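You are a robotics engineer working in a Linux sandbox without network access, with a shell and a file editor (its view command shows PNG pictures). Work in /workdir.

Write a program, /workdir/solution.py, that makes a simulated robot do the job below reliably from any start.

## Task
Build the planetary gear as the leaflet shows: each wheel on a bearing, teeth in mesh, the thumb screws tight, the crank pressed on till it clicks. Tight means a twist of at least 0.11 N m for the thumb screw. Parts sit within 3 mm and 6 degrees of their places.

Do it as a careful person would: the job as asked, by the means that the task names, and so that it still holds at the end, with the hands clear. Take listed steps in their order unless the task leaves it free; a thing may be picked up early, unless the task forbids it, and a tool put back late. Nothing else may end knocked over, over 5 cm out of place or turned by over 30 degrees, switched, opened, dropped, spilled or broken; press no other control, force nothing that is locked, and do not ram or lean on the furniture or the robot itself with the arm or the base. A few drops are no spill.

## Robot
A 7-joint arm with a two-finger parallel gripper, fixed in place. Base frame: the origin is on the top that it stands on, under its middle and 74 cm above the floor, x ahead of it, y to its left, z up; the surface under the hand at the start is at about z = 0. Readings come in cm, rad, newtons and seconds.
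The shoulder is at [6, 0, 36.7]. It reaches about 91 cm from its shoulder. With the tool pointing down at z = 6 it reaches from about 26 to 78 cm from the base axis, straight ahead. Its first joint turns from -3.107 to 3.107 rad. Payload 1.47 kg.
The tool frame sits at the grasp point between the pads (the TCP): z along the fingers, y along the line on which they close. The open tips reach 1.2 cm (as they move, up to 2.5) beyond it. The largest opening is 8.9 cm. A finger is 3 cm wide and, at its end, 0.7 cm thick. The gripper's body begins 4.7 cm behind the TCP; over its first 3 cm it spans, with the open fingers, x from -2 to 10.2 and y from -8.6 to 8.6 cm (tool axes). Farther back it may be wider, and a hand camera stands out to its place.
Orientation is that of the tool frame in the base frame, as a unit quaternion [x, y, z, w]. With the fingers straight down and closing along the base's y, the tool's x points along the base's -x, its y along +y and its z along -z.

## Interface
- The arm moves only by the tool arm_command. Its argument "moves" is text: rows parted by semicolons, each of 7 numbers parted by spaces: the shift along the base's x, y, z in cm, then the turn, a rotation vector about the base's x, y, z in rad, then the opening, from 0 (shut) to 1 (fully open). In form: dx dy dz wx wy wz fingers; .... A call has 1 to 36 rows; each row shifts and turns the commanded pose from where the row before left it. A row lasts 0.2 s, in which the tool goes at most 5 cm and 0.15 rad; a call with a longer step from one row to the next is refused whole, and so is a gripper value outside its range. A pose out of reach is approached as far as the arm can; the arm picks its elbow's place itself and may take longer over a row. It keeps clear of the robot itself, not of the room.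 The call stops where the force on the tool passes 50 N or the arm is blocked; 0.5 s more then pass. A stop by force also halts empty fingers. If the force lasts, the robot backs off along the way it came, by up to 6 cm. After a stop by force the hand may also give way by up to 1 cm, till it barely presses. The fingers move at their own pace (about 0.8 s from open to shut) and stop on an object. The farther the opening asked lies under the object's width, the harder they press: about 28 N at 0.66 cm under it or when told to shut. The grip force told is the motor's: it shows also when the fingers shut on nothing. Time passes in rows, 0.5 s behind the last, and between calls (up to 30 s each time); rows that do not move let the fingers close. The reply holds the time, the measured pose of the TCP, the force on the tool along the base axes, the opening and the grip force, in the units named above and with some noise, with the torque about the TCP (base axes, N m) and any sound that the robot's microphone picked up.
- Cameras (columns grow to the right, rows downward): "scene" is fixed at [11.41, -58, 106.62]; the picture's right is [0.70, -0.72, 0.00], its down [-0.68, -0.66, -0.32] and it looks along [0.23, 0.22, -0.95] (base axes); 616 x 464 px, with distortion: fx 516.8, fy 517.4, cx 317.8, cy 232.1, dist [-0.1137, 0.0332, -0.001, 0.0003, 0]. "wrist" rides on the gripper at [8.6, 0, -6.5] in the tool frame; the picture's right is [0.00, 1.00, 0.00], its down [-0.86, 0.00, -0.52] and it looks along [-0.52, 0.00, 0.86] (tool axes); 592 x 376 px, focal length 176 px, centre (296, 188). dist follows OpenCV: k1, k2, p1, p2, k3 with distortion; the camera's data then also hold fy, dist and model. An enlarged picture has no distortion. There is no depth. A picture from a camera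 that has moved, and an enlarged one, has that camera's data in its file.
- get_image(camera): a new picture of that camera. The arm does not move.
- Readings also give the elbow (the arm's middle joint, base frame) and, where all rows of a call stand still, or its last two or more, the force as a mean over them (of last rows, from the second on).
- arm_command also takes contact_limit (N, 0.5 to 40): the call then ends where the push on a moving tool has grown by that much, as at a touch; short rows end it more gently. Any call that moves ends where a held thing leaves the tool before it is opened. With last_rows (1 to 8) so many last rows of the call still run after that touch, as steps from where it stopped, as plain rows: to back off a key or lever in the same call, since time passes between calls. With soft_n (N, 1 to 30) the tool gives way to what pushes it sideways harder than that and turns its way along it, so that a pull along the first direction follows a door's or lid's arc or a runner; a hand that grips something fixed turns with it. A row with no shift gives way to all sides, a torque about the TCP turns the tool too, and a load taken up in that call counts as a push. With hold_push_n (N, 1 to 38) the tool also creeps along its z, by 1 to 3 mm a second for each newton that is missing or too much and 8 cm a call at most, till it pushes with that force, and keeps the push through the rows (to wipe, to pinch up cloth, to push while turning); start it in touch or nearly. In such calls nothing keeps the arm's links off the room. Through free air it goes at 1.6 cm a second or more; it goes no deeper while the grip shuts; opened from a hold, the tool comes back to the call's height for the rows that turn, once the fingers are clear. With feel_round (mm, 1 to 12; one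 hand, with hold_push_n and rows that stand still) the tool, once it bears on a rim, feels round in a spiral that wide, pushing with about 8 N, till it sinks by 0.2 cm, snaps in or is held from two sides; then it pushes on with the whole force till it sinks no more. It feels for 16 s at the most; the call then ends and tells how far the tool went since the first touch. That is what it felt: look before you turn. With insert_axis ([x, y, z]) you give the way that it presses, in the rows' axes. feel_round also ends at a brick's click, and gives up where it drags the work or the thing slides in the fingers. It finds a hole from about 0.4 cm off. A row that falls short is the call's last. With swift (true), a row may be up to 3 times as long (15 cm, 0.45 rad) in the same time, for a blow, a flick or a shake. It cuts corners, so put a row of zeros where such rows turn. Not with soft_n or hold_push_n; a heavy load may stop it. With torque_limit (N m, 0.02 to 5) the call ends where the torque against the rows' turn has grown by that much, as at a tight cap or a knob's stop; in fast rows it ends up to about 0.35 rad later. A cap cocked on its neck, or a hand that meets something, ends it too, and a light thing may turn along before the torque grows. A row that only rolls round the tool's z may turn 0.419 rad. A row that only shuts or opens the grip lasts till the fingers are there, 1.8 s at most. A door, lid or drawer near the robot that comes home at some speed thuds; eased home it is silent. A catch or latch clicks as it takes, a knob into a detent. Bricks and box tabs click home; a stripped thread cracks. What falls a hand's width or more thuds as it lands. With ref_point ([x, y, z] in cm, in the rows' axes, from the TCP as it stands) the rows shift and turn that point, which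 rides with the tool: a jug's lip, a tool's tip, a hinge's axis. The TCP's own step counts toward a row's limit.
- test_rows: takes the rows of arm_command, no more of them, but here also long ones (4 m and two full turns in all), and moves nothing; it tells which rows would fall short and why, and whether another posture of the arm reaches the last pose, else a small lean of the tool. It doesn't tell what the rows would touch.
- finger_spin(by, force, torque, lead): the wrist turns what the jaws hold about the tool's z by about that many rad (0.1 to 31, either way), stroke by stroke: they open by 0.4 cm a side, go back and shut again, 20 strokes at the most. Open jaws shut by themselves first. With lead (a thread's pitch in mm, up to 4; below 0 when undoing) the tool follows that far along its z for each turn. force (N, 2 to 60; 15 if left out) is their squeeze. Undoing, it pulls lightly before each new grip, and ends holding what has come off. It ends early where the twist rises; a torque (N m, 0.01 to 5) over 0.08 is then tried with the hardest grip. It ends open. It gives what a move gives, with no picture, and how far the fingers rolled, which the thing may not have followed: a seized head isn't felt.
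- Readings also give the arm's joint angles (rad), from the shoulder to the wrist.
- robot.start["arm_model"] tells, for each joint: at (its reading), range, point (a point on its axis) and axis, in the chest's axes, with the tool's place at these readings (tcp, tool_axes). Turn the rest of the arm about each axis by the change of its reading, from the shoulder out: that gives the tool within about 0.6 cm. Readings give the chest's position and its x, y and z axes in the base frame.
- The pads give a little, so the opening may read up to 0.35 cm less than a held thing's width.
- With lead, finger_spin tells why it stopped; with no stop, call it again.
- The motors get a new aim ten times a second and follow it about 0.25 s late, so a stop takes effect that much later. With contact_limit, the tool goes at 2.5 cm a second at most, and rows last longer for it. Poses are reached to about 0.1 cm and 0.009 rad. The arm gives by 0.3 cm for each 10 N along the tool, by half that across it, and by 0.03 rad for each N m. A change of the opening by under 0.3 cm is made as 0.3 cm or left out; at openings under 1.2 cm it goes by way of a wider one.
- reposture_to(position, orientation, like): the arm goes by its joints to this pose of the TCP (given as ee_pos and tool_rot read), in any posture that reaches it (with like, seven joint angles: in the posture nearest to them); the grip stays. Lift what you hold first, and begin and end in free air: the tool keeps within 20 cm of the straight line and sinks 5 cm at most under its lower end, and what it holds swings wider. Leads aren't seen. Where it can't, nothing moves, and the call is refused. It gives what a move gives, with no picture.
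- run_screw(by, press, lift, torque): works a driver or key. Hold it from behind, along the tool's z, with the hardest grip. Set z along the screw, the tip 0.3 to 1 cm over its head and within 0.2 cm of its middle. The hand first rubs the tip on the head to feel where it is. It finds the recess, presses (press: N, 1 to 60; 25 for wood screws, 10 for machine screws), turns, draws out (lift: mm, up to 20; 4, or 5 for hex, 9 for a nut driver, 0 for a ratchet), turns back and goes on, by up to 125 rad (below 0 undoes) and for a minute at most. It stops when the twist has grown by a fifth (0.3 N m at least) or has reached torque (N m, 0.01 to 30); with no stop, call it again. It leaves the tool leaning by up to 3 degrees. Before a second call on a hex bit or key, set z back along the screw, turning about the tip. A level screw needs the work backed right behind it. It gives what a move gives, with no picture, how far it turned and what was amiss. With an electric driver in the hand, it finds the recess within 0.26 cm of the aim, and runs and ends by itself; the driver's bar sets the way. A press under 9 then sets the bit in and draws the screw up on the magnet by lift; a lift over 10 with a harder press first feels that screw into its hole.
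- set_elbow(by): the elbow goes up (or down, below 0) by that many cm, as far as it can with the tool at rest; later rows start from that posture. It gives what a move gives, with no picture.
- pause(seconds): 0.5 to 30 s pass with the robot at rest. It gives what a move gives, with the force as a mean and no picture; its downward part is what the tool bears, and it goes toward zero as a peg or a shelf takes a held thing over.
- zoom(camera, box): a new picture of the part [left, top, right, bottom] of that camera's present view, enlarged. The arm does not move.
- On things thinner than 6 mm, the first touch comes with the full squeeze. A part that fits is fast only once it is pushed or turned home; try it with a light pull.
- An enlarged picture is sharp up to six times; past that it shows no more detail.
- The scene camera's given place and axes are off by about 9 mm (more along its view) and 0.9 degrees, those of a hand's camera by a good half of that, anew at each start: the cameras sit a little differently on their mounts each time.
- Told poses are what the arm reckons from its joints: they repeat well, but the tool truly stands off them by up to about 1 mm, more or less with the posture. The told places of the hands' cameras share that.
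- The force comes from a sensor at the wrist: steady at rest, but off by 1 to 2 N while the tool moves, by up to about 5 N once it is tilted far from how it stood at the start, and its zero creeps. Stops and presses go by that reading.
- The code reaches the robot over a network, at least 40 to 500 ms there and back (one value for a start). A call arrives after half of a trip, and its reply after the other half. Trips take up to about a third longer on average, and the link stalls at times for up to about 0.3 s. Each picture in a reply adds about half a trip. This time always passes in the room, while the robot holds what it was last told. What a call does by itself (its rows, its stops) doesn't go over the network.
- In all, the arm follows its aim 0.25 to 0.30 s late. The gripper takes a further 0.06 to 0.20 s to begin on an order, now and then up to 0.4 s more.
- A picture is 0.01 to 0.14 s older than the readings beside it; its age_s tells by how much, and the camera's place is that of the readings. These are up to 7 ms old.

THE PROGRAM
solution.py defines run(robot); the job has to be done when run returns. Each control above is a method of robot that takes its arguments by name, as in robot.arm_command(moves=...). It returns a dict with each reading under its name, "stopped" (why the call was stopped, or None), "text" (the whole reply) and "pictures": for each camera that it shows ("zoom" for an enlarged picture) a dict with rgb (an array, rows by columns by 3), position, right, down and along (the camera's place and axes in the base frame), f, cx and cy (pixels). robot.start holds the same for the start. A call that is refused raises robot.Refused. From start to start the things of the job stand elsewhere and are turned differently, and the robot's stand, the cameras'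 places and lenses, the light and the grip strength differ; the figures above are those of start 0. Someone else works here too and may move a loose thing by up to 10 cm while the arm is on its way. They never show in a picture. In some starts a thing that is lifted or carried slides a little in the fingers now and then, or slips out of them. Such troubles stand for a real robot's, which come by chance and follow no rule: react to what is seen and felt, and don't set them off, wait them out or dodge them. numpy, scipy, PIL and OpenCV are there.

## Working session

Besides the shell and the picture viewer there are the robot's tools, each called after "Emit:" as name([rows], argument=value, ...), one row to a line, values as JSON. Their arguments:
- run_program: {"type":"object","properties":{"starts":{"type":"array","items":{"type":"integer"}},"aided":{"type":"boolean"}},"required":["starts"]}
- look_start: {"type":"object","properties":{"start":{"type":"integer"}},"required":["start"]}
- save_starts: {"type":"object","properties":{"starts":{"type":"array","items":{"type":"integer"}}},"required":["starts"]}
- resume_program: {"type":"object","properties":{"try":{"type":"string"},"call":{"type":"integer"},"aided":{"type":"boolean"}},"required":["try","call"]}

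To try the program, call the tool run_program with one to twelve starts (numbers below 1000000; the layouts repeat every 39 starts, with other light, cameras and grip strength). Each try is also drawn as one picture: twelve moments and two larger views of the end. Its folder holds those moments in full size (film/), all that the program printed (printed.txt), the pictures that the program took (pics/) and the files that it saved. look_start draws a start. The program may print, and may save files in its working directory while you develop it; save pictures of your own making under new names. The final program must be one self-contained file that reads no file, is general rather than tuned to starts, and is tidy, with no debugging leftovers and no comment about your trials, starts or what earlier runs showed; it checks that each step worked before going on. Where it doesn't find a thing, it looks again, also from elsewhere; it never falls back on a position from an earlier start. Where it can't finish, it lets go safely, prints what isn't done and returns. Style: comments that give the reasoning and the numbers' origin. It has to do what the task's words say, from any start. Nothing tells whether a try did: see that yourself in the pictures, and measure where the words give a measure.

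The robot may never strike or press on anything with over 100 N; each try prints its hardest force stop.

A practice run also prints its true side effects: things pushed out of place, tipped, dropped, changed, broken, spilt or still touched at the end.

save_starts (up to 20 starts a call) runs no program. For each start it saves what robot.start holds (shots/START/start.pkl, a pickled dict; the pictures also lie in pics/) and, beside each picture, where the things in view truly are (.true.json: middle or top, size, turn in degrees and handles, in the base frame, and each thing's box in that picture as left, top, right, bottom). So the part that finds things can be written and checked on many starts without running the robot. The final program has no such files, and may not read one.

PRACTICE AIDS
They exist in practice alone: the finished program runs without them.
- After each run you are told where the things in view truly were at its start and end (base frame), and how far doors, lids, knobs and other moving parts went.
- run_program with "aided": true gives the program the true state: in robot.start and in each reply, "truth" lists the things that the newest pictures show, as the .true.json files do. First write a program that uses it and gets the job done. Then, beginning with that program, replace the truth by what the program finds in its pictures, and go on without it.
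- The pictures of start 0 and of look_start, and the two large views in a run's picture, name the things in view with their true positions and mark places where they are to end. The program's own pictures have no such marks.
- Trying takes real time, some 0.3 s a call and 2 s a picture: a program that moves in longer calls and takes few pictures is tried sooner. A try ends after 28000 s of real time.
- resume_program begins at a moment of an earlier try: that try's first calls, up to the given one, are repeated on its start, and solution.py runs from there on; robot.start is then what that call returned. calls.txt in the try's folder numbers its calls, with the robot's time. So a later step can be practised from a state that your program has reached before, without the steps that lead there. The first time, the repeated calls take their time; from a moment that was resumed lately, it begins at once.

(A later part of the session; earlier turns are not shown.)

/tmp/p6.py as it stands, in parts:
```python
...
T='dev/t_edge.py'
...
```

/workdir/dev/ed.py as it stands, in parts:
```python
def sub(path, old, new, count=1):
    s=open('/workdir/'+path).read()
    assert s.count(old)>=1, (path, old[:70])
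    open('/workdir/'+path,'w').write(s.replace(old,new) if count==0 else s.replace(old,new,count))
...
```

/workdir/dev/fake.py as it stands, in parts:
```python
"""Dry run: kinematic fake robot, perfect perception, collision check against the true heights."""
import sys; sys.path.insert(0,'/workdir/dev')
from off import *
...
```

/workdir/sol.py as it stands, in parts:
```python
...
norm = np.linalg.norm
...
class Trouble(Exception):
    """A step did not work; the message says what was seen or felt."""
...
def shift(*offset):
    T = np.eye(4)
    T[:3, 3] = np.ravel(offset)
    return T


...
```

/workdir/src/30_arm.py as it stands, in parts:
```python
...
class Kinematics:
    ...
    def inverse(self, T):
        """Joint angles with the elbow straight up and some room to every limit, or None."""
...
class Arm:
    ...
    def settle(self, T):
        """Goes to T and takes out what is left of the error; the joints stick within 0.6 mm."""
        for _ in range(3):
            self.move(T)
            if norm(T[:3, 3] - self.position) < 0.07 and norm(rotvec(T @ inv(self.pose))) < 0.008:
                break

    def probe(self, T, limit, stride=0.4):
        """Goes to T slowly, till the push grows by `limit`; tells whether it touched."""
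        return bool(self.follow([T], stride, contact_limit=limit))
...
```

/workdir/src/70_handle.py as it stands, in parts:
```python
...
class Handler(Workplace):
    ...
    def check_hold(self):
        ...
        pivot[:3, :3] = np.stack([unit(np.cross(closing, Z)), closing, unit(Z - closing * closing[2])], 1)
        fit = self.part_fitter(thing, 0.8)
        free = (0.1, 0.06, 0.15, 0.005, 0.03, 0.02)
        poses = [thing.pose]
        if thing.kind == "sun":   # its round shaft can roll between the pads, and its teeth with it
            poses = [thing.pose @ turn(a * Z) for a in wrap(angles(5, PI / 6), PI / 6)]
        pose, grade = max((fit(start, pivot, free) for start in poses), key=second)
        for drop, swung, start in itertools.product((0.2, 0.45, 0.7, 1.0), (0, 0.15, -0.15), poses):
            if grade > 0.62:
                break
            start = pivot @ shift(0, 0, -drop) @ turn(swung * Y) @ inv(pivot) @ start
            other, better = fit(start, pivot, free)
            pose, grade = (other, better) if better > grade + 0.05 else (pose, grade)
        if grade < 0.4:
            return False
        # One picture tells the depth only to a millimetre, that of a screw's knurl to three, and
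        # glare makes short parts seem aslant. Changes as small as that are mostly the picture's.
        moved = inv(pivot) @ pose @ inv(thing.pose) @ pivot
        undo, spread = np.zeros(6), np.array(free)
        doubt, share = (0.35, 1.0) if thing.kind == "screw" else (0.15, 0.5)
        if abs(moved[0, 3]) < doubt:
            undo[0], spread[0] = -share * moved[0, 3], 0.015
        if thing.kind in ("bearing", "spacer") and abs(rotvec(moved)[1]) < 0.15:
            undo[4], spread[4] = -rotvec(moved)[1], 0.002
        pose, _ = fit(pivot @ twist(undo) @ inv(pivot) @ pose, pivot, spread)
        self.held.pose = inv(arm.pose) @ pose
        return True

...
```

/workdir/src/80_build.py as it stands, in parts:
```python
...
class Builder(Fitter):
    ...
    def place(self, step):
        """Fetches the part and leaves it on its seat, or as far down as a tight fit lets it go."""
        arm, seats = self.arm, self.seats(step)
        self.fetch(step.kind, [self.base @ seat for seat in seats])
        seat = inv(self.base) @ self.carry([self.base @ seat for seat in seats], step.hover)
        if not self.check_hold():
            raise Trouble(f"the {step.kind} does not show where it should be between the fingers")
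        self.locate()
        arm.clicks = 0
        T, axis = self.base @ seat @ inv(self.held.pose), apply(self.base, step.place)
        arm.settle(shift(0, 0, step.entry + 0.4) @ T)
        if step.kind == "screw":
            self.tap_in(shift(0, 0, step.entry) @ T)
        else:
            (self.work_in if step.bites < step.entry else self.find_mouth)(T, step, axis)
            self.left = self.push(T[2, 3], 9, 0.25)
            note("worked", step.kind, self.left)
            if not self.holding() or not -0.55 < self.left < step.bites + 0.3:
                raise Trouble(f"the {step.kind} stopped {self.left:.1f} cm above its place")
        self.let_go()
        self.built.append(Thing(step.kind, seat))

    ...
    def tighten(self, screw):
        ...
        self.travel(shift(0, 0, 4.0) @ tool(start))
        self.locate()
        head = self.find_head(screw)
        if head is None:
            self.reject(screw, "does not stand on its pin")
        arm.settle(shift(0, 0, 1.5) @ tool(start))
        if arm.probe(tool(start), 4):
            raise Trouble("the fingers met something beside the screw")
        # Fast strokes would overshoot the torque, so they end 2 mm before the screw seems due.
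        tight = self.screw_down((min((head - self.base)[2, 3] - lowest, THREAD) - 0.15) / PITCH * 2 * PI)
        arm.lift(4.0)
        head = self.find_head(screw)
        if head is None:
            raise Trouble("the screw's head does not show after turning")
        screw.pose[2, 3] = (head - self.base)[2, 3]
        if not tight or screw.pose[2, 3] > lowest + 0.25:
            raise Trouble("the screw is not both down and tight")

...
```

View /workdir/v/a.png

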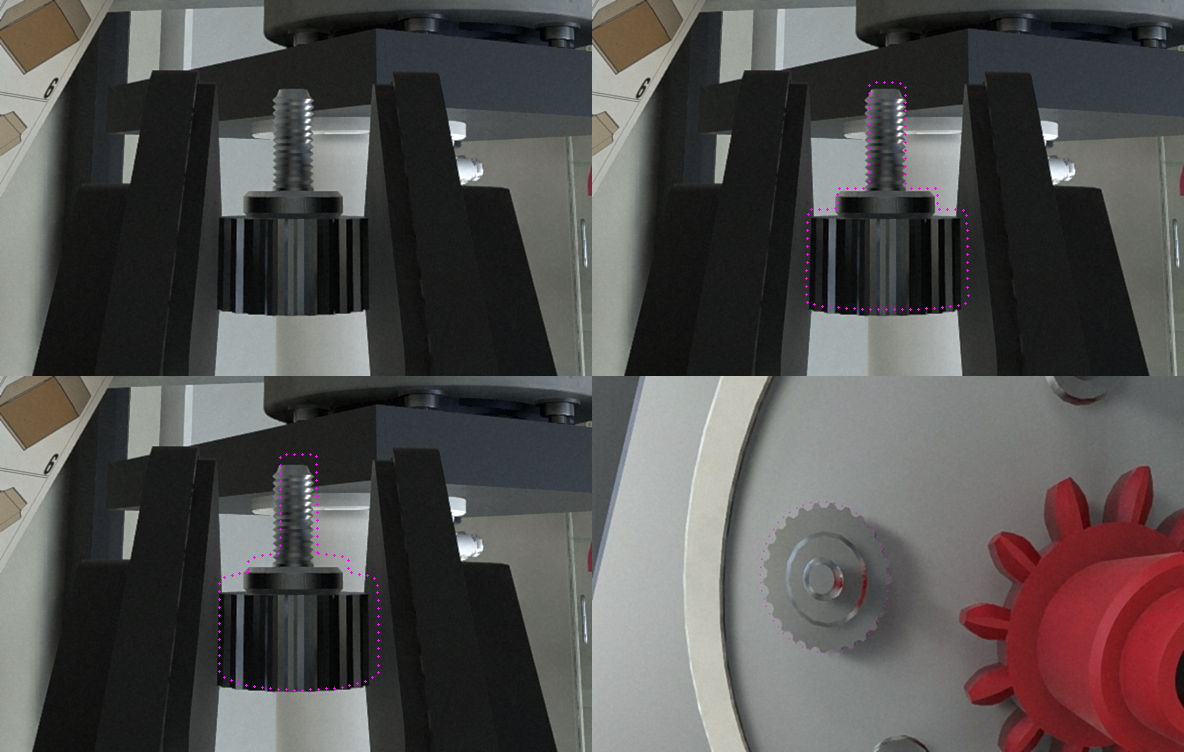

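```bash
cd /workdir && cat > /tmp/p8.py <<'EOF'
import sys; sys.path.insert(0,'/workdir/dev')
from ed import *
H='src/70_handle.py'
sub(H,"            if grade > 0.62:\n                break","            if grade > (0.45 if thing.kind == \"screw\" else 0.62):   # as good as an unmoved part gets\n                break")
sub(H,"if better > grade + 0.05 else (pose, grade)","if better > grade + 0.1 else (pose, grade)")
sub(H,'if thing.kind in ("bearing", "spacer") and abs','if thing.kind in ("bearing", "spacer", "screw") and abs')
A='src/30_arm.py'
sub(A,'''< 0.008:
                break
''','''< 0.008:
                break
        if norm(T[:3, 3] - self.position) > 0.3:
            raise Trouble("the arm falls short of a pose")
''')
B='src/80_build.py'
sub(B,"        arm.settle(shift(0, 0, step.entry + 0.4) @ T)\n",'''        if arm.kin.inverse(T) is None:
            raise Trouble(f"the {step.kind} has swung in the fingers, and its place is out of reach")
        arm.settle(shift(0, 0, step.entry + 0.4) @ T)
''')
sub(B,"lowest + 0.25:","lowest + 0.35:")
sub(B,"# Fast strokes would overshoot the torque, so they end 2 mm before","# Fast strokes would overshoot the torque, so they end 1.5 mm before")
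EOF
python3 /tmp/p8.py && ./build.sh; W=200 dev/lg.sh 019_start9 66 80 all | cut -c1-170;  W=200 dev/lg.sh 019_start9 688 721 all | cut -c1-170
```

```text
66 2 t99.3 [49.36 -7.37 8.42] F[0.9 0.2 -0.3] T[-0.04 0.01 0.01] o2.21 g27.9 q[-0.4 0.4 0.2 2.3 -0.2 0.4 0.3] 
67 12 t102.4 [49.35 -7.36 8.41] F[1.2 1.4 5.3] T[0.0 0.04 0.01] o2.21 g27.7 q[-0.4 0.4 0.2 2.4 -0.2 0.4 0.3] 
# stir 0.2 [-0.01 0.01 -0.01] [0.3 1.2 5.6]
68 1 t103.3 [49.35 -7.36 8.41] F[2.2 -0.3 2.0] T[-0.03 -0.01 0.0] o2.21 g28.1 q[-0.4 0.4 0.2 2.4 -0.2 0.4 0.3] 
69 2 t104.5 [49.35 -7.36 8.41] F[2.6 -0.4 2.3] T[-0.04 -0.03 0.01] o2.21 g28.1 q[-0.4 0.4 0.2 2.4 -0.2 0.4 0.3] 
70 3 t105.8 [49.35 -7.36 8.41] F[2.2 -0.6 6.1] T[-0.03 0.02 0.01] o2.21 g27.8 q[-0.4 0.4 0.2 2.4 -0.2 0.4 0.3] 
# step 2.82 [-0.4 -0.2 3.8] [49.3 -7.27] 2.21
71 3 t107.2 [49.34 -7.36 8.41] F[1.8 -0.6 9.9] T[-0.03 0.05 0.01] o2.21 g27.8 q[-0.4 0.4 0.2 2.4 -0.2 0.4 0.3] 
# step 2.82 [-0.8 -0.2 7.6] [49.29 -7.27] 2.21
72 3 t108.5 [49.33 -7.36 8.38] F[3.1 0.5 10.4] T[0.01 0.03 0.0] o2.21 g27.8 q[-0.4 0.4 0.2 2.4 -0.2 0.4 0.3] 
# step 2.79 [0.5 0.9 8.1] [49.28 -7.27] 2.21
73 3 t109.8 [49.33 -7.37 8.38] F[2.3 0.7 12.9] T[0.02 0.09 0.0] o2.21 g27.8 q[-0.4 0.4 0.2 2.4 -0.2 0.4 0.3] 
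# step 2.79 [-0.3 1.1 10.6] [49.28 -7.28] 2.21
74 3 t111.2 [49.34 -7.37 8.37] F[2.8 -0.6 2.0] T[-0.05 0.0 0.02] o2.21 g27.7 q[-0.4 0.4 0.2 2.4 -0.2 0.4 0.3] 
# worked bearing 2.79
75 1 t112.3 [49.29 -7.36 8.34] F[0.3 0.2 0.0] T[-0.05 0.03 -0.01] o2.79 g0.0 q[-0.4 0.4 0.2 2.4 -0.2 0.4 0.3] 
76 2 t113.8 [49.24 -7.34 11.26] F[0.1 0.2 -0.1] T[-0.04 0.01 0.0] o2.79 g0.0 q[-0.4 0.3 0.3 2.4 -0.2 0.5 0.2] 
77 1 t115.1 [49.27 -7.36 11.25] F[0.2 0.2 -0.1] T[-0.04 0.01 0.0] o1.2 g0.0 q[-0.4 0.3 0.3 2.4 -0.2 0.5 0.2] 
78 1 t116.1 [48.44 -7.13 11.34] F[0.3 0.1 -0.1] T[-0.03 0.03 0.01] o1.2 g0.1 q[-0.5 0.3 0.3 2.4 -0.2 0.5 0.1] 
79 zoom
# locate 79 [0.01 0 0.] 0.0 0.96
80 1 t117.4 [48.51 -7.16 9.65] F[0.1 0.2 0.1] T[-0.05 0.03 0.0] o1.2 g0.1 q[-0.4 0.4 0.3 2.4 -0.2 0.4 0.2] 
688 3 t1134.8 [57.7 -21.17 5.19] F[0.4 0.1 -0.3] T[-0.03 0.05 0.02] o2.48 g27.9 q[-0.4 0.7 0.0 1.8 -0.0 0.6 2.8] 
# goal 1.45
689 3 t1136.4 [57.65 -21.1 14.17] F[0.3 0.1 -0.3] T[-0.03 0.02 0.01] o2.48 g28.1 q[-0.4 0.5 -0.0 1.9 0.0 0.7 2.7] 
690 repostu 1 t1140.6 [57.67 -21.17 14.23] F[0.3 0.3 -0.3] T[-0.06 0.04 0.01] o2.48 g27.7 q[-0.4 0.5 0.0 1.9 -0.0 0.7 -0.2] 
691 5 t1142.3 [48.43 -7.08 14.9] F[0.5 0.3 -0.4] T[-0.05 0.06 0.01] o2.48 g27.7 q[-0.3 0.2 0.1 2.4 -0.0 0.6 -0.1] 
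692 zoom
# fit 692 crank 0.79 [-0.06 0.04 0.01 0 0.01 -0.01]
# fit 692 crank 0.77 [-0.04 0.04 -0.01 0 0 -0.01]
693 zoom
# locate 693 [-0.02 -0.05 0.01] 0.0 1.0
694 1 t1143.9 [48.45 -7.2 12.68] F[0.3 0.2 -0.5] T[-0.04 0.04 0.03] o2.48 g27.8 q[-0.3 0.3 0.1 2.4 -0.0 0.5 -0.2] 
695 1 t1144.8 [48.44 -7.18 12.56] F[0.5 0.0 -0.3] T[-0.01 0.07 0.02] o2.48 g28.1 q[-0.3 0.3 0.1 2.4 -0.1 0.5 -0.1] 
696 1 t1145.8 [48.44 -7.17 12.66] F[0.5 0.2 -0.3] T[-0.04 0.07 0.01] o2.48 g28.3 q[-0.3 0.3 0.1 2.4 -0.1 0.5 -0.1] 
697 8 {lim3} t1148.2 [48.33 -7.61 12.16] F[0.3 0.1 0.4] T[-0.03 0.05 0.01] o2.48 g28.0 q[-0.3 0.3 0.1 2.4 -0.0 0.5 -0.2] stopped in row 8: touch 
# lowered 1.18 [-0.07 -0.44]
698 12 {lim3} t1151.3 [48.49 -7.19 11.14] F[1.0 0.4 0.2] T[-0.06 -0.02 0.02] o2.48 g28.4 q[-0.2 0.3 0.1 2.4 -0.1 0.4 -0.1] stopped in row 12: touch 
# lowered 0.16 [0.09 -0.02]
699 2 t1152.5 [48.48 -7.18 11.14] F[1.0 0.4 0.3] T[-0.06 -0.02 0.03] o2.48 g28.0 q[-0.3 0.3 0.1 2.4 -0.1 0.5 -0.1] 
700 12 t1155.6 [48.46 -7.21 11.12] F[1.0 0.0 5.5] T[0.05 0.04 0.01] o2.48 g28.0 q[-0.3 0.3 0.1 2.4 -0.1 0.4 -0.1] 
# stir 0.2 [-0.02 -0.03 -0.02] [0 -0.4 5.2]
701 1 t1156.5 [48.45 -7.19 11.13] F[2.1 -0.1 2.1] T[-0.01 -0.05 0.01] o2.48 g28.0 q[-0.3 0.3 0.1 2.4 -0.1 0.4 -0.1] 
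702 2 t1157.7 [48.44 -7.18 11.13] F[2.3 0.0 2.5] T[-0.01 -0.06 0.01] o2.48 g28.1 q[-0.3 0.3 0.1 2.4 -0.1 0.4 -0.1] 
703 3 t1159.0 [48.45 -7.18 11.12] F[1.1 -0.1 6.3] T[0.02 0.03 0.01] o2.48 g27.4 q[-0.3 0.3 0.1 2.4 -0.1 0.4 -0.1] 
# step 0.14 [-1.2 -0.1 3.8] [48.4 -7.09] 2.48
704 3 t1160.3 [48.45 -7.18 11.13] F[1.1 0.0 2.9] T[0.01 -0.02 0.02] o2.48 g27.3 q[-0.3 0.3 0.1 2.4 -0.1 0.4 -0.1] 
# worked crank 0.14
705 1 t1161.5 [48.4 -7.18 11.03] F[0.3 0.1 -0.3] T[-0.03 0.04 0.02] o3.19 g0.1 q[-0.3 0.3 0.1 2.4 -0.1 0.4 -0.1] 
706 3 t1162.9 [48.39 -7.12 14.53] F[0.4 0.1 -0.2] T[-0.03 0.05 0.02] o3.19 g0.1 q[-0.3 0.2 0.1 2.4 -0.0 0.5 -0.1] 
707 1 t1164.2 [48.39 -7.25 14.55] F[0.4 0.2 -0.2] T[-0.04 0.03 0.02] o1.2 g0.0 q[-0.3 0.2 0.1 2.4 -0.0 0.5 -0.1] 
708 2 t1165.4 [48.41 -7.14 14.55] F[0.2 0.2 -0.1] T[-0.06 0.02 0.02] o1.2 g0.1 q[-0.2 0.2 0.1 2.4 -0.0 0.5 0.0] 
709 zoom
# locate 709 [0 0.01 -0.] -0.0 1.0
710 1 t1166.7 [48.44 -7.28 12.98] F[0.5 0.1 -0.2] T[-0.05 0.07 0.03] o1.2 g0.0 q[-0.2 0.2 0.1 2.4 -0.0 0.5 0.0] 
711 1 t1167.6 [48.46 -7.16 12.98] F[0.4 0.2 -0.2] T[-0.04 0.05 0.02] o1.2 g0.1 q[-0.2 0.2 0.1 2.4 -0.0 0.5 0.0] 
712 4 {lim3} t1169.1 [48.36 -7.15 12.25] F[0.4 0.0 0.3] T[-0.03 0.07 0.03] o1.2 g0.1 q[-0.2 0.3 0.1 2.4 -0.0 0.5 0.0] stopped in row 4: touch 
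713 2 t1170.3 [48.36 -7.15 12.25] F[0.4 0.1 0.1] T[-0.03 0.06 0.03] o1.2 g0.1 q[-0.2 0.3 0.1 2.4 -0.0 0.5 0.0] 
714 3 t1171.6 [48.34 -7.15 12.24] F[-1.0 0.2 6.0] T[-0.02 0.13 0.02] o1.2 g0.1 q[-0.2 0.3 0.1 2.4 -0.0 0.5 0.0] 
# step 0.14 [-1.4 0.1 5.9] [48.29 -7.06] 1.2
715 3 t1173.0 [48.34 -7.14 12.22] F[-1.0 -0.1 13.0] T[-0.02 0.16 0.02] o1.2 g0.0 q[-0.2 0.3 0.1 2.4 -0.0 0.5 0.0] 
# step 0.12 [-1.4 -0.2 12.9] [48.29 -7.05] 1.2
716 3 t1174.3 [48.33 -7.16 12.21] F[-2.0 1.1 19.0] T[0.04 0.2 0.02] o1.2 g0.2 q[-0.2 0.3 0.1 2.4 -0.0 0.5 0.0] 
# step 0.11 [-2.4 1. 18.9] [48.28 -7.07] 1.2
717 3 t1175.6 [48.23 -7.13 12.09] F[-2.2 -0.2 24.4] T[-0.03 0.23 0.02] o1.2 g0.1 q[-0.2 0.3 0.1 2.4 -0.0 0.5 0.0] heard: snap {'heard': 'snap'}
# step -0.01 [-2.6 -0.3 24.3] [48.18 -7.04] 1.2
718 3 t1177.0 [48.21 -7.15 12.11] F[0.5 0.0 0.3] T[-0.02 0.05 0.02] o1.2 g0.1 q[-0.2 0.3 0.1 2.4 -0.0 0.5 0.0] 
719 3 t1178.3 [48.23 -7.15 14.52] F[0.3 0.3 -0.4] T[-0.05 0.04 0.01] o1.2 g0.0 q[-0.2 0.2 0.1 2.4 -0.0 0.6 0.0] 
# pressed -0.01
# BUILT crank t 1178.3 base [-0.06 -0.05 0.01] 0.0
720 zoom
721 3 t1180.0 [48.2 -7.13 25.05] F[0.4 0.4 -0.2] T[-0.07 0.04 0.02] o1.2 g0.1 q[-0.2 -0.0 0.1 2.3 -0.0 0.9 0.0] 
```

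```bash
cd /workdir && ls && wc -l src/*.py dev/*.py && cat build.sh && cat dev/a1.py && cat dev/hooks.py
```

```text
__pycache__
build.sh
dev
mont.py
pics
runs
shots
sol.py
solution.py
src
src_v016
src_v017
start0
v
   109 src/10_head.py
   103 src/20_kit.py
   239 src/30_arm.py
   177 src/40_view.py
    88 src/45_findkit.py
   134 src/46_survey.py
   293 src/47_measure.py
    76 src/50_map.py
   131 src/55_grasps.py
   254 src/60_job.py
   183 src/70_handle.py
   130 src/72_fetch.py
   201 src/75_fit.py
   207 src/80_build.py
    12 src/90_run.py
    20 dev/a1.py
    43 dev/cal0.py
    10 dev/cp.py
    25 dev/e1.py
    26 dev/e10.py
    10 dev/e11.py
    30 dev/e2.py
    20 dev/e3.py
    26 dev/e4.py
    26 dev/e5.py
    32 dev/e6.py
    14 dev/e7.py
    10 dev/e8.py
    23 dev/e9.py
     7 dev/ed.py
   108 dev/fake.py
    31 dev/geo1.py
    26 dev/geo2.py
    18 dev/geo3.py
    17 dev/geo4.py
    76 dev/hooks.py
    37 dev/kin.py
    23 dev/off.py
    38 dev/shapefit.py
    32 dev/t_edge.py
    11 dev/t_ex.py
    10 dev/t_fit.py
    14 dev/t_head.py
    17 dev/t_hold.py
    13 dev/t_kit.py
    17 dev/t_meas.py
    13 dev/t_scr.py
    15 dev/t_survey.py
    49 dev/tools.py
    39 dev/xlib.py
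    20 dev/xp.py
  3283 total
#!/bin/bash
# usage: build.sh [dev files...]   (concatenates the sources; dev files are appended)
cd /workdir; cat src/*.py > sol.py; cat sol.py "$@" > solution.py; python3 -m py_compile solution.py
class Dev(Builder):
    def planets_heading(s):
        return Builder.planets_heading(s) if any(p.kind=='planet' for p in s.built) else 0.
    def do(s,step):
        i=[x is step for x in STEPS].index(True); save(s,str(i)); Builder.do(s,step)
        if i in(3,7,8,12,15,16): shot(s,f'after{i}',apply(s.base,(0,0,5)),7)
        print(i,round(SPY.t),end='; ')
def run(robot):
    w=begin(robot,Dev); n=which(); print('start',n); CAP[0]=CAPS
    try:
        w.find_kit(); w.survey(TILES)
        for i in SUBSETS.get(n,range(17)): w.do(STEPS[i])
        print('DONE')
        if n not in SUBSETS:
            v=w.picture_of(apply(w.base,polar(7.5,angles(12),4.0)),22); Image.fromarray(v.picture['rgb']).save('final.png')
    except Exception as e:
        print('END',repr(e),traceback.format_exc()[-700:] if not isinstance(e,(Trouble,Timeout)) else '')
    CAP[0]=1e9; w.withdraw()
CAPS=2300
SUBSETS={}
# ---- development only
import pickle, time, sys, os, traceback
from PIL import Image
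np.set_printoptions(suppress=True,precision=2,linewidth=200)
USUAL={'stopped','text','t','ee_pos','tool_rot','contact_force','mean force','wrist_torque','opening','gripper_force','joint angles','elbow',"joints allow a turn about the tool's z of",'chest position','chest axes','pictures','truth'}
CAP=[1e9]
class Timeout(Exception): pass
class Spy:
    def __init__(s,robot): s._r=robot; s.start=robot.start; s.Refused=robot.Refused; s.n=0; s.truth=robot.start.get('truth'); s.log=open('log.txt','w'); s.t=0
    def __getattr__(s,k):
        f=getattr(s._r,k)
        def g(**a):
            if s.t>CAP[0]: CAP[0]=1e9; raise Timeout()
            s.n+=1; r=f(**a)
            if r.get('truth'): s.truth=r['truth']
            if 'ee_pos' in r:
                s.t=r['t']; m=a.get('moves',''); extra={i:j for i,j in r.items() if i not in USUAL and not i.startswith('stopped')}
                tail=r['text'].split(']]')[-1].strip().replace('\n',' | ').replace('the force on the tool changed by as much as was asked','touch').split('; the commanded')[0]
                s.log.write(f"{s.n} {k[:7]} {m.count(';')+1} {dict((i,j) for i,j in a.items() if i not in('moves','like','position','orientation')) or ''} t{r['t']} {r['ee_pos']} F{r['contact_force']} T{r['wrist_torque']} o{r['opening']} g{r['gripper_force']} q{np.round(r['joint angles'],1).tolist()} {tail} {extra or ''}\n".replace(', ',' '))
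            else: s.log.write(f"{s.n} {k}\n")
            s.log.flush(); return r
        return g
SPY=None; W=None; LAST=[None]
def six(T): return np.r_[T[:3,3],rotvec(T)]
def say(*a):
    SPY.log.write('# '+' '.join(str(np.round(x,2)) if isinstance(x,(float,np.ndarray)) else str(x) for x in a)+'\n'); SPY.log.flush()
def draw(name,view,pts):
    im=cv2.resize(view.picture['rgb'],None,fx=2,fy=2,interpolation=cv2.INTER_CUBIC)
    for u in np.clip(view.project(pts),-9,5e3)*2-.5: cv2.circle(im,(int(round(u[0])),int(round(u[1]))),1,(255,0,255),-1)
    Image.fromarray(im).save(name+'.jpg',quality=88)
def curve(kind,view,pose): return apply(pose,(seal_curves(view,pose) if kind=='bearing' else outline(view,pose,SHAPES[kind],0,spacing=8))[0])
def note(what,*a):
    if SPY is None: return
    n=SPY.n
    if what=='examine':
        say(what,n,a[0],float(a[1]),'merit',float(a[3].merit),(inv(W.kit)@(a[3].pose if a[2] is None else a[2]))[:3,3],*(() if a[2] is None else ('tilt',np.degrees(slant(a[2])))))
        if all(a[4]): dump(f'ex{n}',dict(kind=a[0],thing=tdump(a[3]),views=[vdump(v) for v in a[4]],pose=a[2],kit=W.kit))
        if a[2] is not None: draw(f'ex{n}',a[4][0],curve(a[0],a[4][0],a[2]))
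    elif what=='fit':
        kind,g,pose,old,pivot,view=a; say('fit',n,kind,float(g),six(inv(pivot)@pose@inv(old)@pivot))
        dump(f'fit{n}',dict(kind=kind,pose=pose,old=old,pivot=pivot,view=vdump(view),tool=W.arm.pose,opening=W.arm.opening,kit=W.kit)); draw(f'fit{n}',view,curve(kind,view,pose))
    elif what=='locate':
        say(what,n,a[0][:3],round(a[0][3],3),float(a[1])); view=a[2]; T=level(W.base,a[0])
        dump(f'loc{n}',dict(view=vdump(view),kit=W.base,x=a[0],tool=W.arm.pose,opening=W.arm.opening,held=tdump(W.held),built=[tdump(t) for t in W.built[1:]]))
        draw(f'loc{n}',view,apply(T,np.vstack([c[2](view,T)[0] for c in a[3]])))
    elif what=='head':
        say(what,n,float(a[0]),(inv(W.base)@a[1])[:3,3]-(inv(W.base)@a[2])[:3,3]*[1,1,0]); dump(f'head{n}',dict(view=vdump(a[3]),pose=a[1],old=a[2],tool=W.arm.pose,opening=W.arm.opening)); draw(f'head{n}',a[3],apply(a[1],head_curves(a[3],a[1])[0]))
    elif what=='teeth': say(what,n,a[0],a[1]); dump(f'teeth{n}',dict(view=vdump(a[2]),base=W.base)); Image.fromarray(a[2].picture['rgb']).save(f'teeth{n}.png')
    elif what=='picked': say(what,a[0],a[1],six(a[2]@inv(a[3])))
    elif what=='plan': say(what,a[0],a[1],a[2] and ('cost',round(float(a[2].grasp.cost),2),'open',round(a[2].opening,2),'z.up',round(float(a[2].grasp.pose[:3,2]@a[2].grasp.up),2),'cam',round(float(a[2].grasp.pose[:3,0]@a[2].grasp.up),2)))
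    elif what=='survey': say(what,len(a[0]),[(t.kind[:3],*np.round(apply(inv(W.kit),t.middle)[:2]).astype(int).tolist(),round(float(t.merit),1)) for t in a[1] if t.merit>.25])
    elif what=='built': say('BUILT',a[0].kind,'t',SPY.t,'base',(inv(W.kit)@W.base)[:3,3],round(heading((inv(W.kit)@W.base)[:3,0]),3))
    else: say(what,*a)
def dump(name,obj): pickle.dump(obj,open(name+'.pkl','wb'))
def vdump(v): return dict(picture=v.picture,mount=np.r_[(inv(v.told)@v.camera)[:3,3],rotvec(inv(v.told)@v.camera)],gains=v.gains)
def tdump(t): return None if t is None else dict(t.__dict__)
def tload(d):
    if d is None: return None
    t=object.__new__(Thing); t.__dict__.update(d); return t
def save(w,name):
    a=w.arm; say('CHECKPOINT',name,'call',SPY.n)
    dump('cp_'+name,dict(n=SPY.n,start={k:v for k,v in SPY.start.items()},arm=dict(reply=a.reply,asked=a.asked,bias=a.bias,mount=a.mount,gains=a.gains),kit=w.kit,base=w.base,things=[tdump(t) for t in w.things],built=[tdump(t) for t in w.built],held=tdump(w.held),
       grasp=w.grasp and tuple(w.grasp),rest=dict(scene=w.scene,refuted=w.refuted)))
def begin(robot,cls,path=None):
    global SPY,W
    SPY=Spy(robot)
    if path is None:
        W=cls(SPY); return W
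    d=pickle.load(open(path,'rb')); SPY.start=d['start']; SPY.n=d['n']; W=w=cls(SPY); w.arm.__dict__.update(d['arm']); w.set_kit(d['kit'])
    w.things=[tload(t) for t in d['things']]; w.built=[tload(t) for t in d['built']] or w.built; w.base=d.get('base',w.kit); w.held=tload(d['held']); w.__dict__.update(d['rest']); w.maps=Survey(w.kit)
    w.grasp=d.get('grasp') and Grasp(*d['grasp'])
    w.arm.rest(); return w
def shot(w,name,centre,r):
    v=w.arm.look(np.array(centre)+np.vstack([polar(r,angles(8)),[r*Z*.5,-r*Z*.5]])); Image.fromarray(v.picture['rgb']).save(name+'.png'); dump(name,vdump(v)); return v
def which():
    return int(os.getcwd().rsplit('start',1)[1]) if 'start' in os.getcwd() else -1
```

```bash
cd /workdir && cat src/10_head.py src/20_kit.py src/30_arm.py
```

```text
"""Builds the planetary gear of the leaflet from its loose parts.

Lengths are in cm, angles in rad, forces in N. A pose is a 4 x 4 matrix in the base frame.
The sizes of the kit and of the hand were measured in enlarged pictures; where things lie
is always taken from the pictures of the present run.
"""
import collections
import functools
import itertools

import cv2
import numpy as np
from scipy.optimize import least_squares, minimize
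from scipy.spatial import ConvexHull
from scipy.spatial.transform import Rotation

X, Y, Z = np.eye(3)
PI = np.pi
inv = np.linalg.inv
norm = np.linalg.norm
rad = np.radians


class Trouble(Exception):
    """A step did not work; the message says what was seen or felt."""


class Hopeless(Trouble):
    """A trouble that another try would not mend."""


def note(*items):
    pass


# ---------------------------------------------------------------- poses

def shift(*offset):
    T = np.eye(4)
    T[:3, 3] = np.ravel(offset)
    return T


def turn(vector):
    T = np.eye(4)
    T[:3, :3] = cv2.Rodrigues(np.asarray(vector, float))[0]
    return T


def twist(six):
    """A small move given as three shifts and a rotation vector."""
    return shift(six[:3]) @ turn(six[3:6])


def about(point, vector):
    return shift(point) @ turn(vector) @ shift(-np.asarray(point))


def apply(T, points):
    return np.asarray(points, float) @ T[:3, :3].T + T[:3, 3]


def rotvec(T):
    return Rotation.from_matrix(T[:3, :3]).as_rotvec()


def first(items):
    return items[0]


def second(items):
    return items[1]


def unit(v):
    return v / max(norm(v), 1e-9)


def wrap(angle, period=2 * PI):
    return (angle + period / 2) % period - period / 2


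def heading(v):
    return np.arctan2(v[1], v[0])


def polar(radius, angle, z=0.0):
    angle = np.asarray(angle, float)
    return np.stack([radius * np.cos(angle), radius * np.sin(angle), z + 0 * angle], -1)


def angles(n, period=2 * PI):
    return np.arange(n) * period / n


def slant(T):
    """Angle between the z axis of a pose and the vertical."""
    return np.arccos(np.clip(T[2, 2], -1, 1))


def swing(a, b):
    """Rotation vector of the shortest turn from direction a to direction b."""
    axis = np.cross(a, b)
    return unit(axis) * np.arctan2(norm(axis), np.dot(a, b))


DOWN = turn(PI * Y)  # the tool with its fingers straight down


# ---------------------------------------------------------------- the kit
# Kit frame: origin on the table under the centre pin, x along the mat towards the screw
# rack, y towards the single planet pin and the leaflets.

MAT = (-31.0, 31.0, -20.0, 13.0)       # x from, x to, y from, y to
MAT_TOP = 0.8
TABLE_EDGE = -24.0
PLATE, PLATE_TOP = (-7.5, 7.5, -7.5, 7.5), 2.8
TRACK_RADII, TRACK_TOP = (5.8, 6.4), 3.0   # the white track that carries the ring gear
PIN_ANGLES = rad([90, 210, 330])
PINS = polar(3.6, PIN_ANGLES)          # pitch radii of sun and planet: 2 x 12 teeth x 3 mm / 2
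PIN_TOP, PIN_HOLE = 6.64, 0.25
CENTRE_PIN_TOP = 6.1
COLLAR_TOP = 3.05                      # the bearings rest on a collar round each pin
BEARING_PEGS = [(x, -15.0) for x in (-27.5, -22.0, -16.5, -11.0)]
SPACER_PEGS = [(x, -6.0) for x in (15.0, 20.0, 25.0)]
RACK = (13.5, 26.5, -13.9, -12.1)
RACK_SOCKETS = [(x, -13.0) for x in (15.0, 20.0, 25.0)]
RACK_TOP, RACK_BOSS = 1.94, 0.6        # height and radius of a socket
LABEL = (-29.9, -19.7, -19.5, -17.9)
# The plate under the robot, in the base frame: from and to along x, y and z.
STAND = ((-15, 15), (-13.5, 23), (0, 10.5))


def prism(outline, low, high):
    outline = np.asarray(outline, float)[:, :2]
    return np.vstack([np.c_[outline, np.full(len(outline), z)] for z in (low, high)])


def cylinder(radius, low, high, centre=(0, 0), sides=32):
    return prism(polar(radius, angles(sides))[:, :2] + np.asarray(centre)[:2], low, high)


def turned(profile, centre=(0, 0)):
    """A convex body of revolution from its (radius, height) corners."""
    return np.vstack([polar(radius, angles(32), z) + (*centre, 0) for radius, z in profile])


def block(box, low, high):
    x0, x1, y0, y1 = box
    return prism([(x0, y0), (x1, y0), (x1, y1), (x0, y1)], low, high)


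def edges_of(box, low, high):
    x0, x1, y0, y1 = box
    return [block(side, low, high) for side in ((x0, x1, y0, y0), (x0, x1, y1, y1), (x0, x0, y0, y1), (x1, x1, y0, y1))]


def inside(box, points, margin=0.0):
    x, y = points[..., 0], points[..., 1]
    return ((x > box[0] - margin) & (x < box[1] + margin)
            & (y > box[2] - margin) & (y < box[3] + margin))


def wheel():
    """A 12-tooth wheel with a tooth along x; the teeth end in roofs that guide them into mesh."""
    flank = [(1.4, 0.23), (1.7, 0.26), (1.9, 0.21), (2.1, 0.06)]
    tooth = np.vstack([prism(flank + [(r, -w) for r, w in flank], 0.25, 1.15),
                       block((1.4, 2.08, -0.03, 0.03), 0, 1.4)])
    return [cylinder(1.48, 0, 1.4)] + [apply(turn(a * Z), tooth) for a in angles(12)]


def spoke(length, half_width, low, high):
    return np.vstack([block((0, length, -half_width, half_width), low, high),
                      cylinder(half_width, low, high, (length, 0))])


# Each part is a union of convex pieces, in a frame at the middle of its underside, z up.
SHAPES = {
    "bearing": [cylinder(1.1, 0, 0.7)],
    "planet": wheel(),
    "sun": wheel() + [cylinder(1.0, 1.4, 5.35), turned([(0.71, 5.35), (0.71, 6.36), (0.6, 6.6)])],
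    "ring": [cylinder(6.56, 0, 1.6, sides=72)],
    "spacer": [turned([(0.61, 0), (0.655, 0.04), (0.655, 2.17), (0.61, 2.21)])],
    "carrier": [cylinder(1.83, 0.03, 0.77)] + [apply(turn(a * Z), spoke(3.6, 1.03, 0.03, 0.77))
                                               for a in angles(3)],
    "screw": [cylinder(0.22, 0, 1.25), cylinder(0.6, 1.25, 1.5), cylinder(0.95, 1.5, 2.52)],
    "crank": [turned([(1.17, 0), (1.3, 0.14), (1.3, 1.13), (1.17, 1.27)]),
              np.vstack([block((0, 4.95, -0.69, 0.69), 0.14, 1.13), block((0, 4.95, -0.55, 0.55), 0, 1.27)]),
              turned([(0.74, 0), (0.88, 0.14), (0.88, 1.13), (0.74, 1.27)], (4.95, 0))],
}
# The crank's knob is black, so it is no part of the green outline.
KNOB = [cylinder(0.47, 1.27, 1.55, (4.95, 0)),
        turned([(0.47, 1.55), (0.76, 1.95), (0.76, 3.84), (0.58, 4.12)], (4.95, 0))]
RING_WALL = (5.1, 6.55)                    # from the tips of its teeth to its outside
SOLIDS = dict(SHAPES, crank=SHAPES["crank"] + KNOB, ring=[
    prism([polar(r, a + s * PI / 36) for r in RING_WALL for s in (-1, 1)], 0, 1.6) for a in angles(36)])
SOLIDS["base"] = ([block(PLATE, MAT_TOP, PLATE_TOP), cylinder(0.42, PLATE_TOP, CENTRE_PIN_TOP)]
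                  + [cylinder(0.42, PLATE_TOP, PIN_TOP, pin) for pin in PINS]
                  + [apply(turn(a * Z), block((*TRACK_RADII, -0.6, 0.6), PLATE_TOP, TRACK_TOP)) for a in angles(36)])
PEGS = ([cylinder(0.35, MAT_TOP, 2.1, at) for at in BEARING_PEGS + SPACER_PEGS]
        + [cylinder(0.78, MAT_TOP, 1.4, at) for at in BEARING_PEGS])
PLANET_BORE, PLANET_POCKET = 0.73, 1.1     # radii of the hole in its top and in its underside
SHAFT = [cylinder(1.0, 3.9, 5.35), SHAPES["sun"][-1]]   # what shows of the sun above the carrier
SCREW_TOP, SCREW_RIM = 2.52, 0.925         # the rim runs midway through the knurl
LEAD_IN, THREAD = 0.58, 0.52               # a screw sinks so far into its pin, then turns down so far
PITCH = 0.08
SEAL = (0.605, 0.914)                      # radii of the dark ring on a bearing's face
# Hue of the coloured parts in degrees, and how far it may be off.
HUES = {"planet": (44, 11), "sun": (356, 14), "ring": (221, 25), "spacer": (40, 15),
        "carrier": (20, 11), "crank": (130, 30)}


# ---------------------------------------------------------------- the hand and the arm

FULL_OPENING = 8.88
PAD_HALF, PAD_CORNER = 1.5, 0.1
# The hand camera as it is meant to sit: place in the tool frame; right, down and along.
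CAMERA = shift(8.63, 0, -6.44) @ turn(-0.5439 * Y) @ turn(PI / 2 * Z)


def tip_reach(opening):
    """How far the finger tips lie beyond the TCP: they swing on links of 6.3 cm."""
    return 2.5 - 6.3 + np.sqrt(6.3 ** 2 - (opening / 2 - 0.6) ** 2)


def box_points(x, y, z, spacing):
    axes = [np.linspace(a, b, int(abs(b - a) / spacing) + 2) for a, b in (x, y, z)]
    grid = np.stack(np.meshgrid(*axes, indexing="ij"), -1)
    shell = np.ones(grid.shape[:3], bool)
    shell[1:-1, 1:-1, 1:-1] = False
    return grid[shell]


@functools.lru_cache(maxsize=None)
def finger_pieces(opening):
    """Points on the pad, its backing and its link, for both fingers, in the tool frame."""
    y, tip = opening / 2, tip_reach(opening)
    pad = box_points((-PAD_HALF, PAD_HALF), (y, y + 0.75), (tip - 3.9, tip), 0.4)
    centre = np.c_[np.sign(pad[:, 0]) * (PAD_HALF - PAD_CORNER), pad[:, 1],
                   np.full(len(pad), tip - PAD_CORNER)]
    corner = (abs(pad[:, 0]) > PAD_HALF - PAD_CORNER) & (pad[:, 2] > tip - PAD_CORNER)
    out = (pad - centre)[corner]
    pad[corner] = centre[corner] + out * np.minimum(1, PAD_CORNER / norm(out, axis=1))[:, None]
    backing = box_points((-0.95, 0.95), (y + 0.75, y + 1.4), (tip - 4.9, tip - 1.05), 0.5)
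    elbow = [np.interp(opening, (0, 4.4, FULL_OPENING), v) for v in ((5, 7, 8.4), (-3.7, -4.9, -6.9))]
    link = np.vstack([np.linspace((x, y + 1.5, tip - 4.1), (x, *elbow), 10) for x in (-0.8, 0, 0.8)])
    return [piece * [1, side, 1] for side in (1, -1) for piece in (pad, backing, link)]


@functools.lru_cache(maxsize=None)
def hand_points(opening):
    """Points on the fingers, and on the rest of the hand, in the tool frame."""
    body = np.vstack([box_points((-2.3, 2.3), (-5.1, 5.1), (-8, -4.6), 1.5),
                      box_points((-3.8, 3.8), (-5.1, 5.1), (-25, -9), 2.5),
                      box_points((6.7, 10.3), (-1.6, 1.6), (-9.2, -5.2), 1.5),
                      box_points((-5.9, -3.5), (-2.2, 2.2), (-12, -7.7), 1.5)])
    return np.vstack(finger_pieces(opening)), body


class Kinematics:
    """The arm's joints, from robot.start["arm_model"]."""

    def __init__(self, start):
        model = start["arm_model"]
        self.at = np.array(model["at"])
        self.range = np.array(model["range"])
        self.points = np.array(model["point"]) + start["chest position"]
        self.axes = np.array([unit(np.array(a, float)) for a in model["axis"]])
        self.tool = told_pose(start)
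        self.shoulder = self.points[0]
        self.hand_length = abs((self.tool[:3, 3] - self.points[5]) @ self.tool[:3, 2])

    def forward(self, q):
        """The tool's pose, and a point and the axis of each joint."""
        R, t = np.eye(3), np.zeros(3)
        points, axes = np.empty((7, 3)), np.empty((7, 3))
        for i in range(7):
            points[i], axes[i] = R @ self.points[i] + t, R @ self.axes[i]
            R = R @ cv2.Rodrigues(self.axes[i] * (q[i] - self.at[i]))[0]
            t = points[i] - R @ self.points[i]
        T = shift(t)
        T[:3, :3] = R
        return T @ self.tool, points, axes

    def inverse(self, T):
        """Joint angles with the elbow straight up and some room to every limit, or None."""
        wrist = T[:3, 3] - self.hand_length * T[:3, 2] - self.shoulder
        if norm(wrist) > 72.5:   # upper arm, forearm and wrist offset in line
            return None
        q = np.array([heading(wrist), 0.6, 0, 1.8, 0, 0.8, 0])
        D = inv(self.forward(q)[0]) @ T
        q[6] = np.arctan2(D[1, 0] - D[0, 1], D[0, 0] + D[1, 1])
        free = [0, 1, 3, 4, 5, 6]
        for tolerance in np.geomspace(0.02, 0.5, 40):   # with the wrist straight it converges slowly
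            now, points, axes = self.forward(q)
            spin = cv2.Rodrigues(T[:3, :3] @ now[:3, :3].T)[0].ravel()
            error = np.r_[T[:3, 3] - now[:3, 3], 25 * spin]
            if norm(error) < tolerance:
                q[[4, 6]] = wrap(q[[4, 6]])
                spare = np.minimum(q - self.range[:, 0], self.range[:, 1] - q).min()
                # Under 0.5 rad at the elbow the arm is all but stretched and cannot correct.
                return q if spare > 0.06 and q[3] > 0.5 else None
            J = np.r_[np.cross(axes, now[:3, 3] - points).T, 25 * axes.T][:, free]
            step = J.T @ np.linalg.solve(J @ J.T + np.eye(6), error)
            q[free] += step * min(1, 0.4 / abs(step).max())
        return None

    def link_points(self, q):
        """Points under the forearm and the wrist; the wrist's motor stands out by 8 cm."""
        _, p, _ = self.forward(q)
        spine = np.vstack([np.linspace(p[3], p[4], 8), np.linspace(p[5], p[6], 4)])
        around = np.vstack([polar(8, angles(16), -3.5), polar(5.3, angles(12), -6.5), polar(2.6, angles(6), -8)])
        return (spine[:, None] + around).reshape(-1, 3)


def told_pose(reply):
    T = shift(reply["ee_pos"])
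    T[:3, :3] = Rotation.from_quat(reply["tool_rot"]).as_matrix()
    return T


LET_SLIP = "left the tool"   # in the robot's words for a stop


class Arm:
    """The robot's controls, in poses and widths."""

    def __init__(self, robot):
        self.robot = robot
        self.reply = robot.start
        self.kin = Kinematics(robot.start)
        self.asked = FULL_OPENING
        self.bias = np.zeros(6)       # what the camera's told place adds to the tool's
        self.mount = np.zeros(6)      # how the camera truly sits on its told place
        self.gains = np.ones(3)       # white balance of the hand camera
        self.clicks = 0               # how many the microphone has picked up

    @property
    def pose(self):
        T = told_pose(self.reply)
        return shift(self.bias[:3]) @ about(T[:3, 3], self.bias[3:]) @ T

    @property
    def position(self):
        return self.pose[:3, 3]

    @property
    def joints(self):
        return np.array(self.reply["joint angles"])

    @property
    def opening(self):
        return self.reply["opening"]

    @property
    def force(self):
        return np.array(self.reply["contact_force"])

    def rows(self, steps, **options):
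        """Runs steps of (shift, rotation vector); returns why the arm stopped, or None."""
        fingers = float(np.clip(self.asked / FULL_OPENING, 0, 1))
        for at in range(0, len(steps), 36):
            text = ";".join(" ".join(f"{v:.4f}" for v in (*step, fingers))
                            for step in steps[at:at + 36])
            self.reply = self.robot.arm_command(moves=text, **options)
            self.clicks += any(sound in str(self.reply.get("heard")) for sound in ("click", "snap"))
            if self.reply["stopped"]:
                return self.reply["stopped"]
        return None

    def follow(self, poses, stride=4.5, **options):
        """Goes through the poses, `stride` cm and 0.14 rad a row at most."""
        steps, last = [], self.pose
        for T in poses:
            move, spin = T[:3, 3] - last[:3, 3], rotvec(T @ inv(last))
            count = int(max(norm(move) / stride, norm(spin) / 0.14)) + 1
            steps += [np.r_[move, spin] / count] * count
            last = T
        return self.rows(steps, **options)

    def move(self, T, stride=3.0):
        stopped = self.follow([T], stride)
        if stopped and LET_SLIP in stopped and self.asked > 0:   # open fingers left what they pressed on
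            stopped = self.follow([T], stride)
        if stopped:
            raise Trouble(f"a move was stopped: {stopped}")

    def settle(self, T):
        """Goes to T and takes out what is left of the error; the joints stick within 0.6 mm."""
        for _ in range(3):
            self.move(T)
            if norm(T[:3, 3] - self.position) < 0.07 and norm(rotvec(T @ inv(self.pose))) < 0.008:
                break
        if norm(T[:3, 3] - self.position) > 0.3:
            raise Trouble("the arm falls short of a pose")

    def probe(self, T, limit, stride=0.4):
        """Goes to T slowly, till the push grows by `limit`; tells whether it touched."""
        return bool(self.follow([T], stride, contact_limit=limit))

    def lift(self, by, stride=1.5):
        self.move(shift(0, 0, by) @ self.pose, stride)

    def grip(self, width):
        if width != self.asked:
            self.asked = width
            self.rows([np.zeros(6)])

    def rest(self):
        self.rows([np.zeros(6)] * 2)

    def roll(self, angle, stride, **options):
        """Turns the upright hand clockwise as seen from above, `stride` rad a row at most."""
        count = int(abs(angle) / stride) + 1
        return self.rows([np.r_[0, 0, 0, -angle / count * Z]] * count, **options)

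    def reposture(self, T, q):
        """Goes to T by the joints, in the posture nearest to q; tells whether there was a way."""
        told = about(T[:3, 3], -self.bias[3:]) @ T
        try:
            self.reply = self.robot.reposture_to(
                position=(told[:3, 3] - self.bias[:3]).tolist(),
                orientation=Rotation.from_matrix(told[:3, :3]).as_quat().tolist(), like=q.tolist())
        except self.robot.Refused:
            return False
        return True

    def camera(self, T=None):
        """A view without a picture: what the hand camera would see with the tool at T."""
        lens = dict(self.robot.start["pictures"]["wrist"])
        told = (self.pose if T is None else T) @ CAMERA
        lens.update(right=told[:3, 0], down=told[:3, 1], along=told[:3, 2], position=told[:3, 3])
        return View(lens, self.mount)

    def fingers_in(self, view):
        return silhouette(view, self.pose, finger_pieces(round(self.opening, 1)))

    def zoom(self, box):
        picture = self.robot.zoom(camera="wrist", box=[int(round(v)) for v in box])["pictures"]["zoom"]
        return View(picture, self.mount, self.gains)

    def look(self, points):
        """An enlarged picture that holds the points; six times is the most that is sharp."""
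        wide = self.camera()
        pixels = wide.project(points)
        low, high = pixels.min(0), pixels.max(0)
        size = wide.size * np.clip(((high - low + 4) / wide.size).max(), 1 / 6, 1)
        middle = np.clip((low + high) / 2, size / 2, wide.size - size / 2)
        return self.zoom(np.r_[middle - size / 2, middle + size / 2])
```

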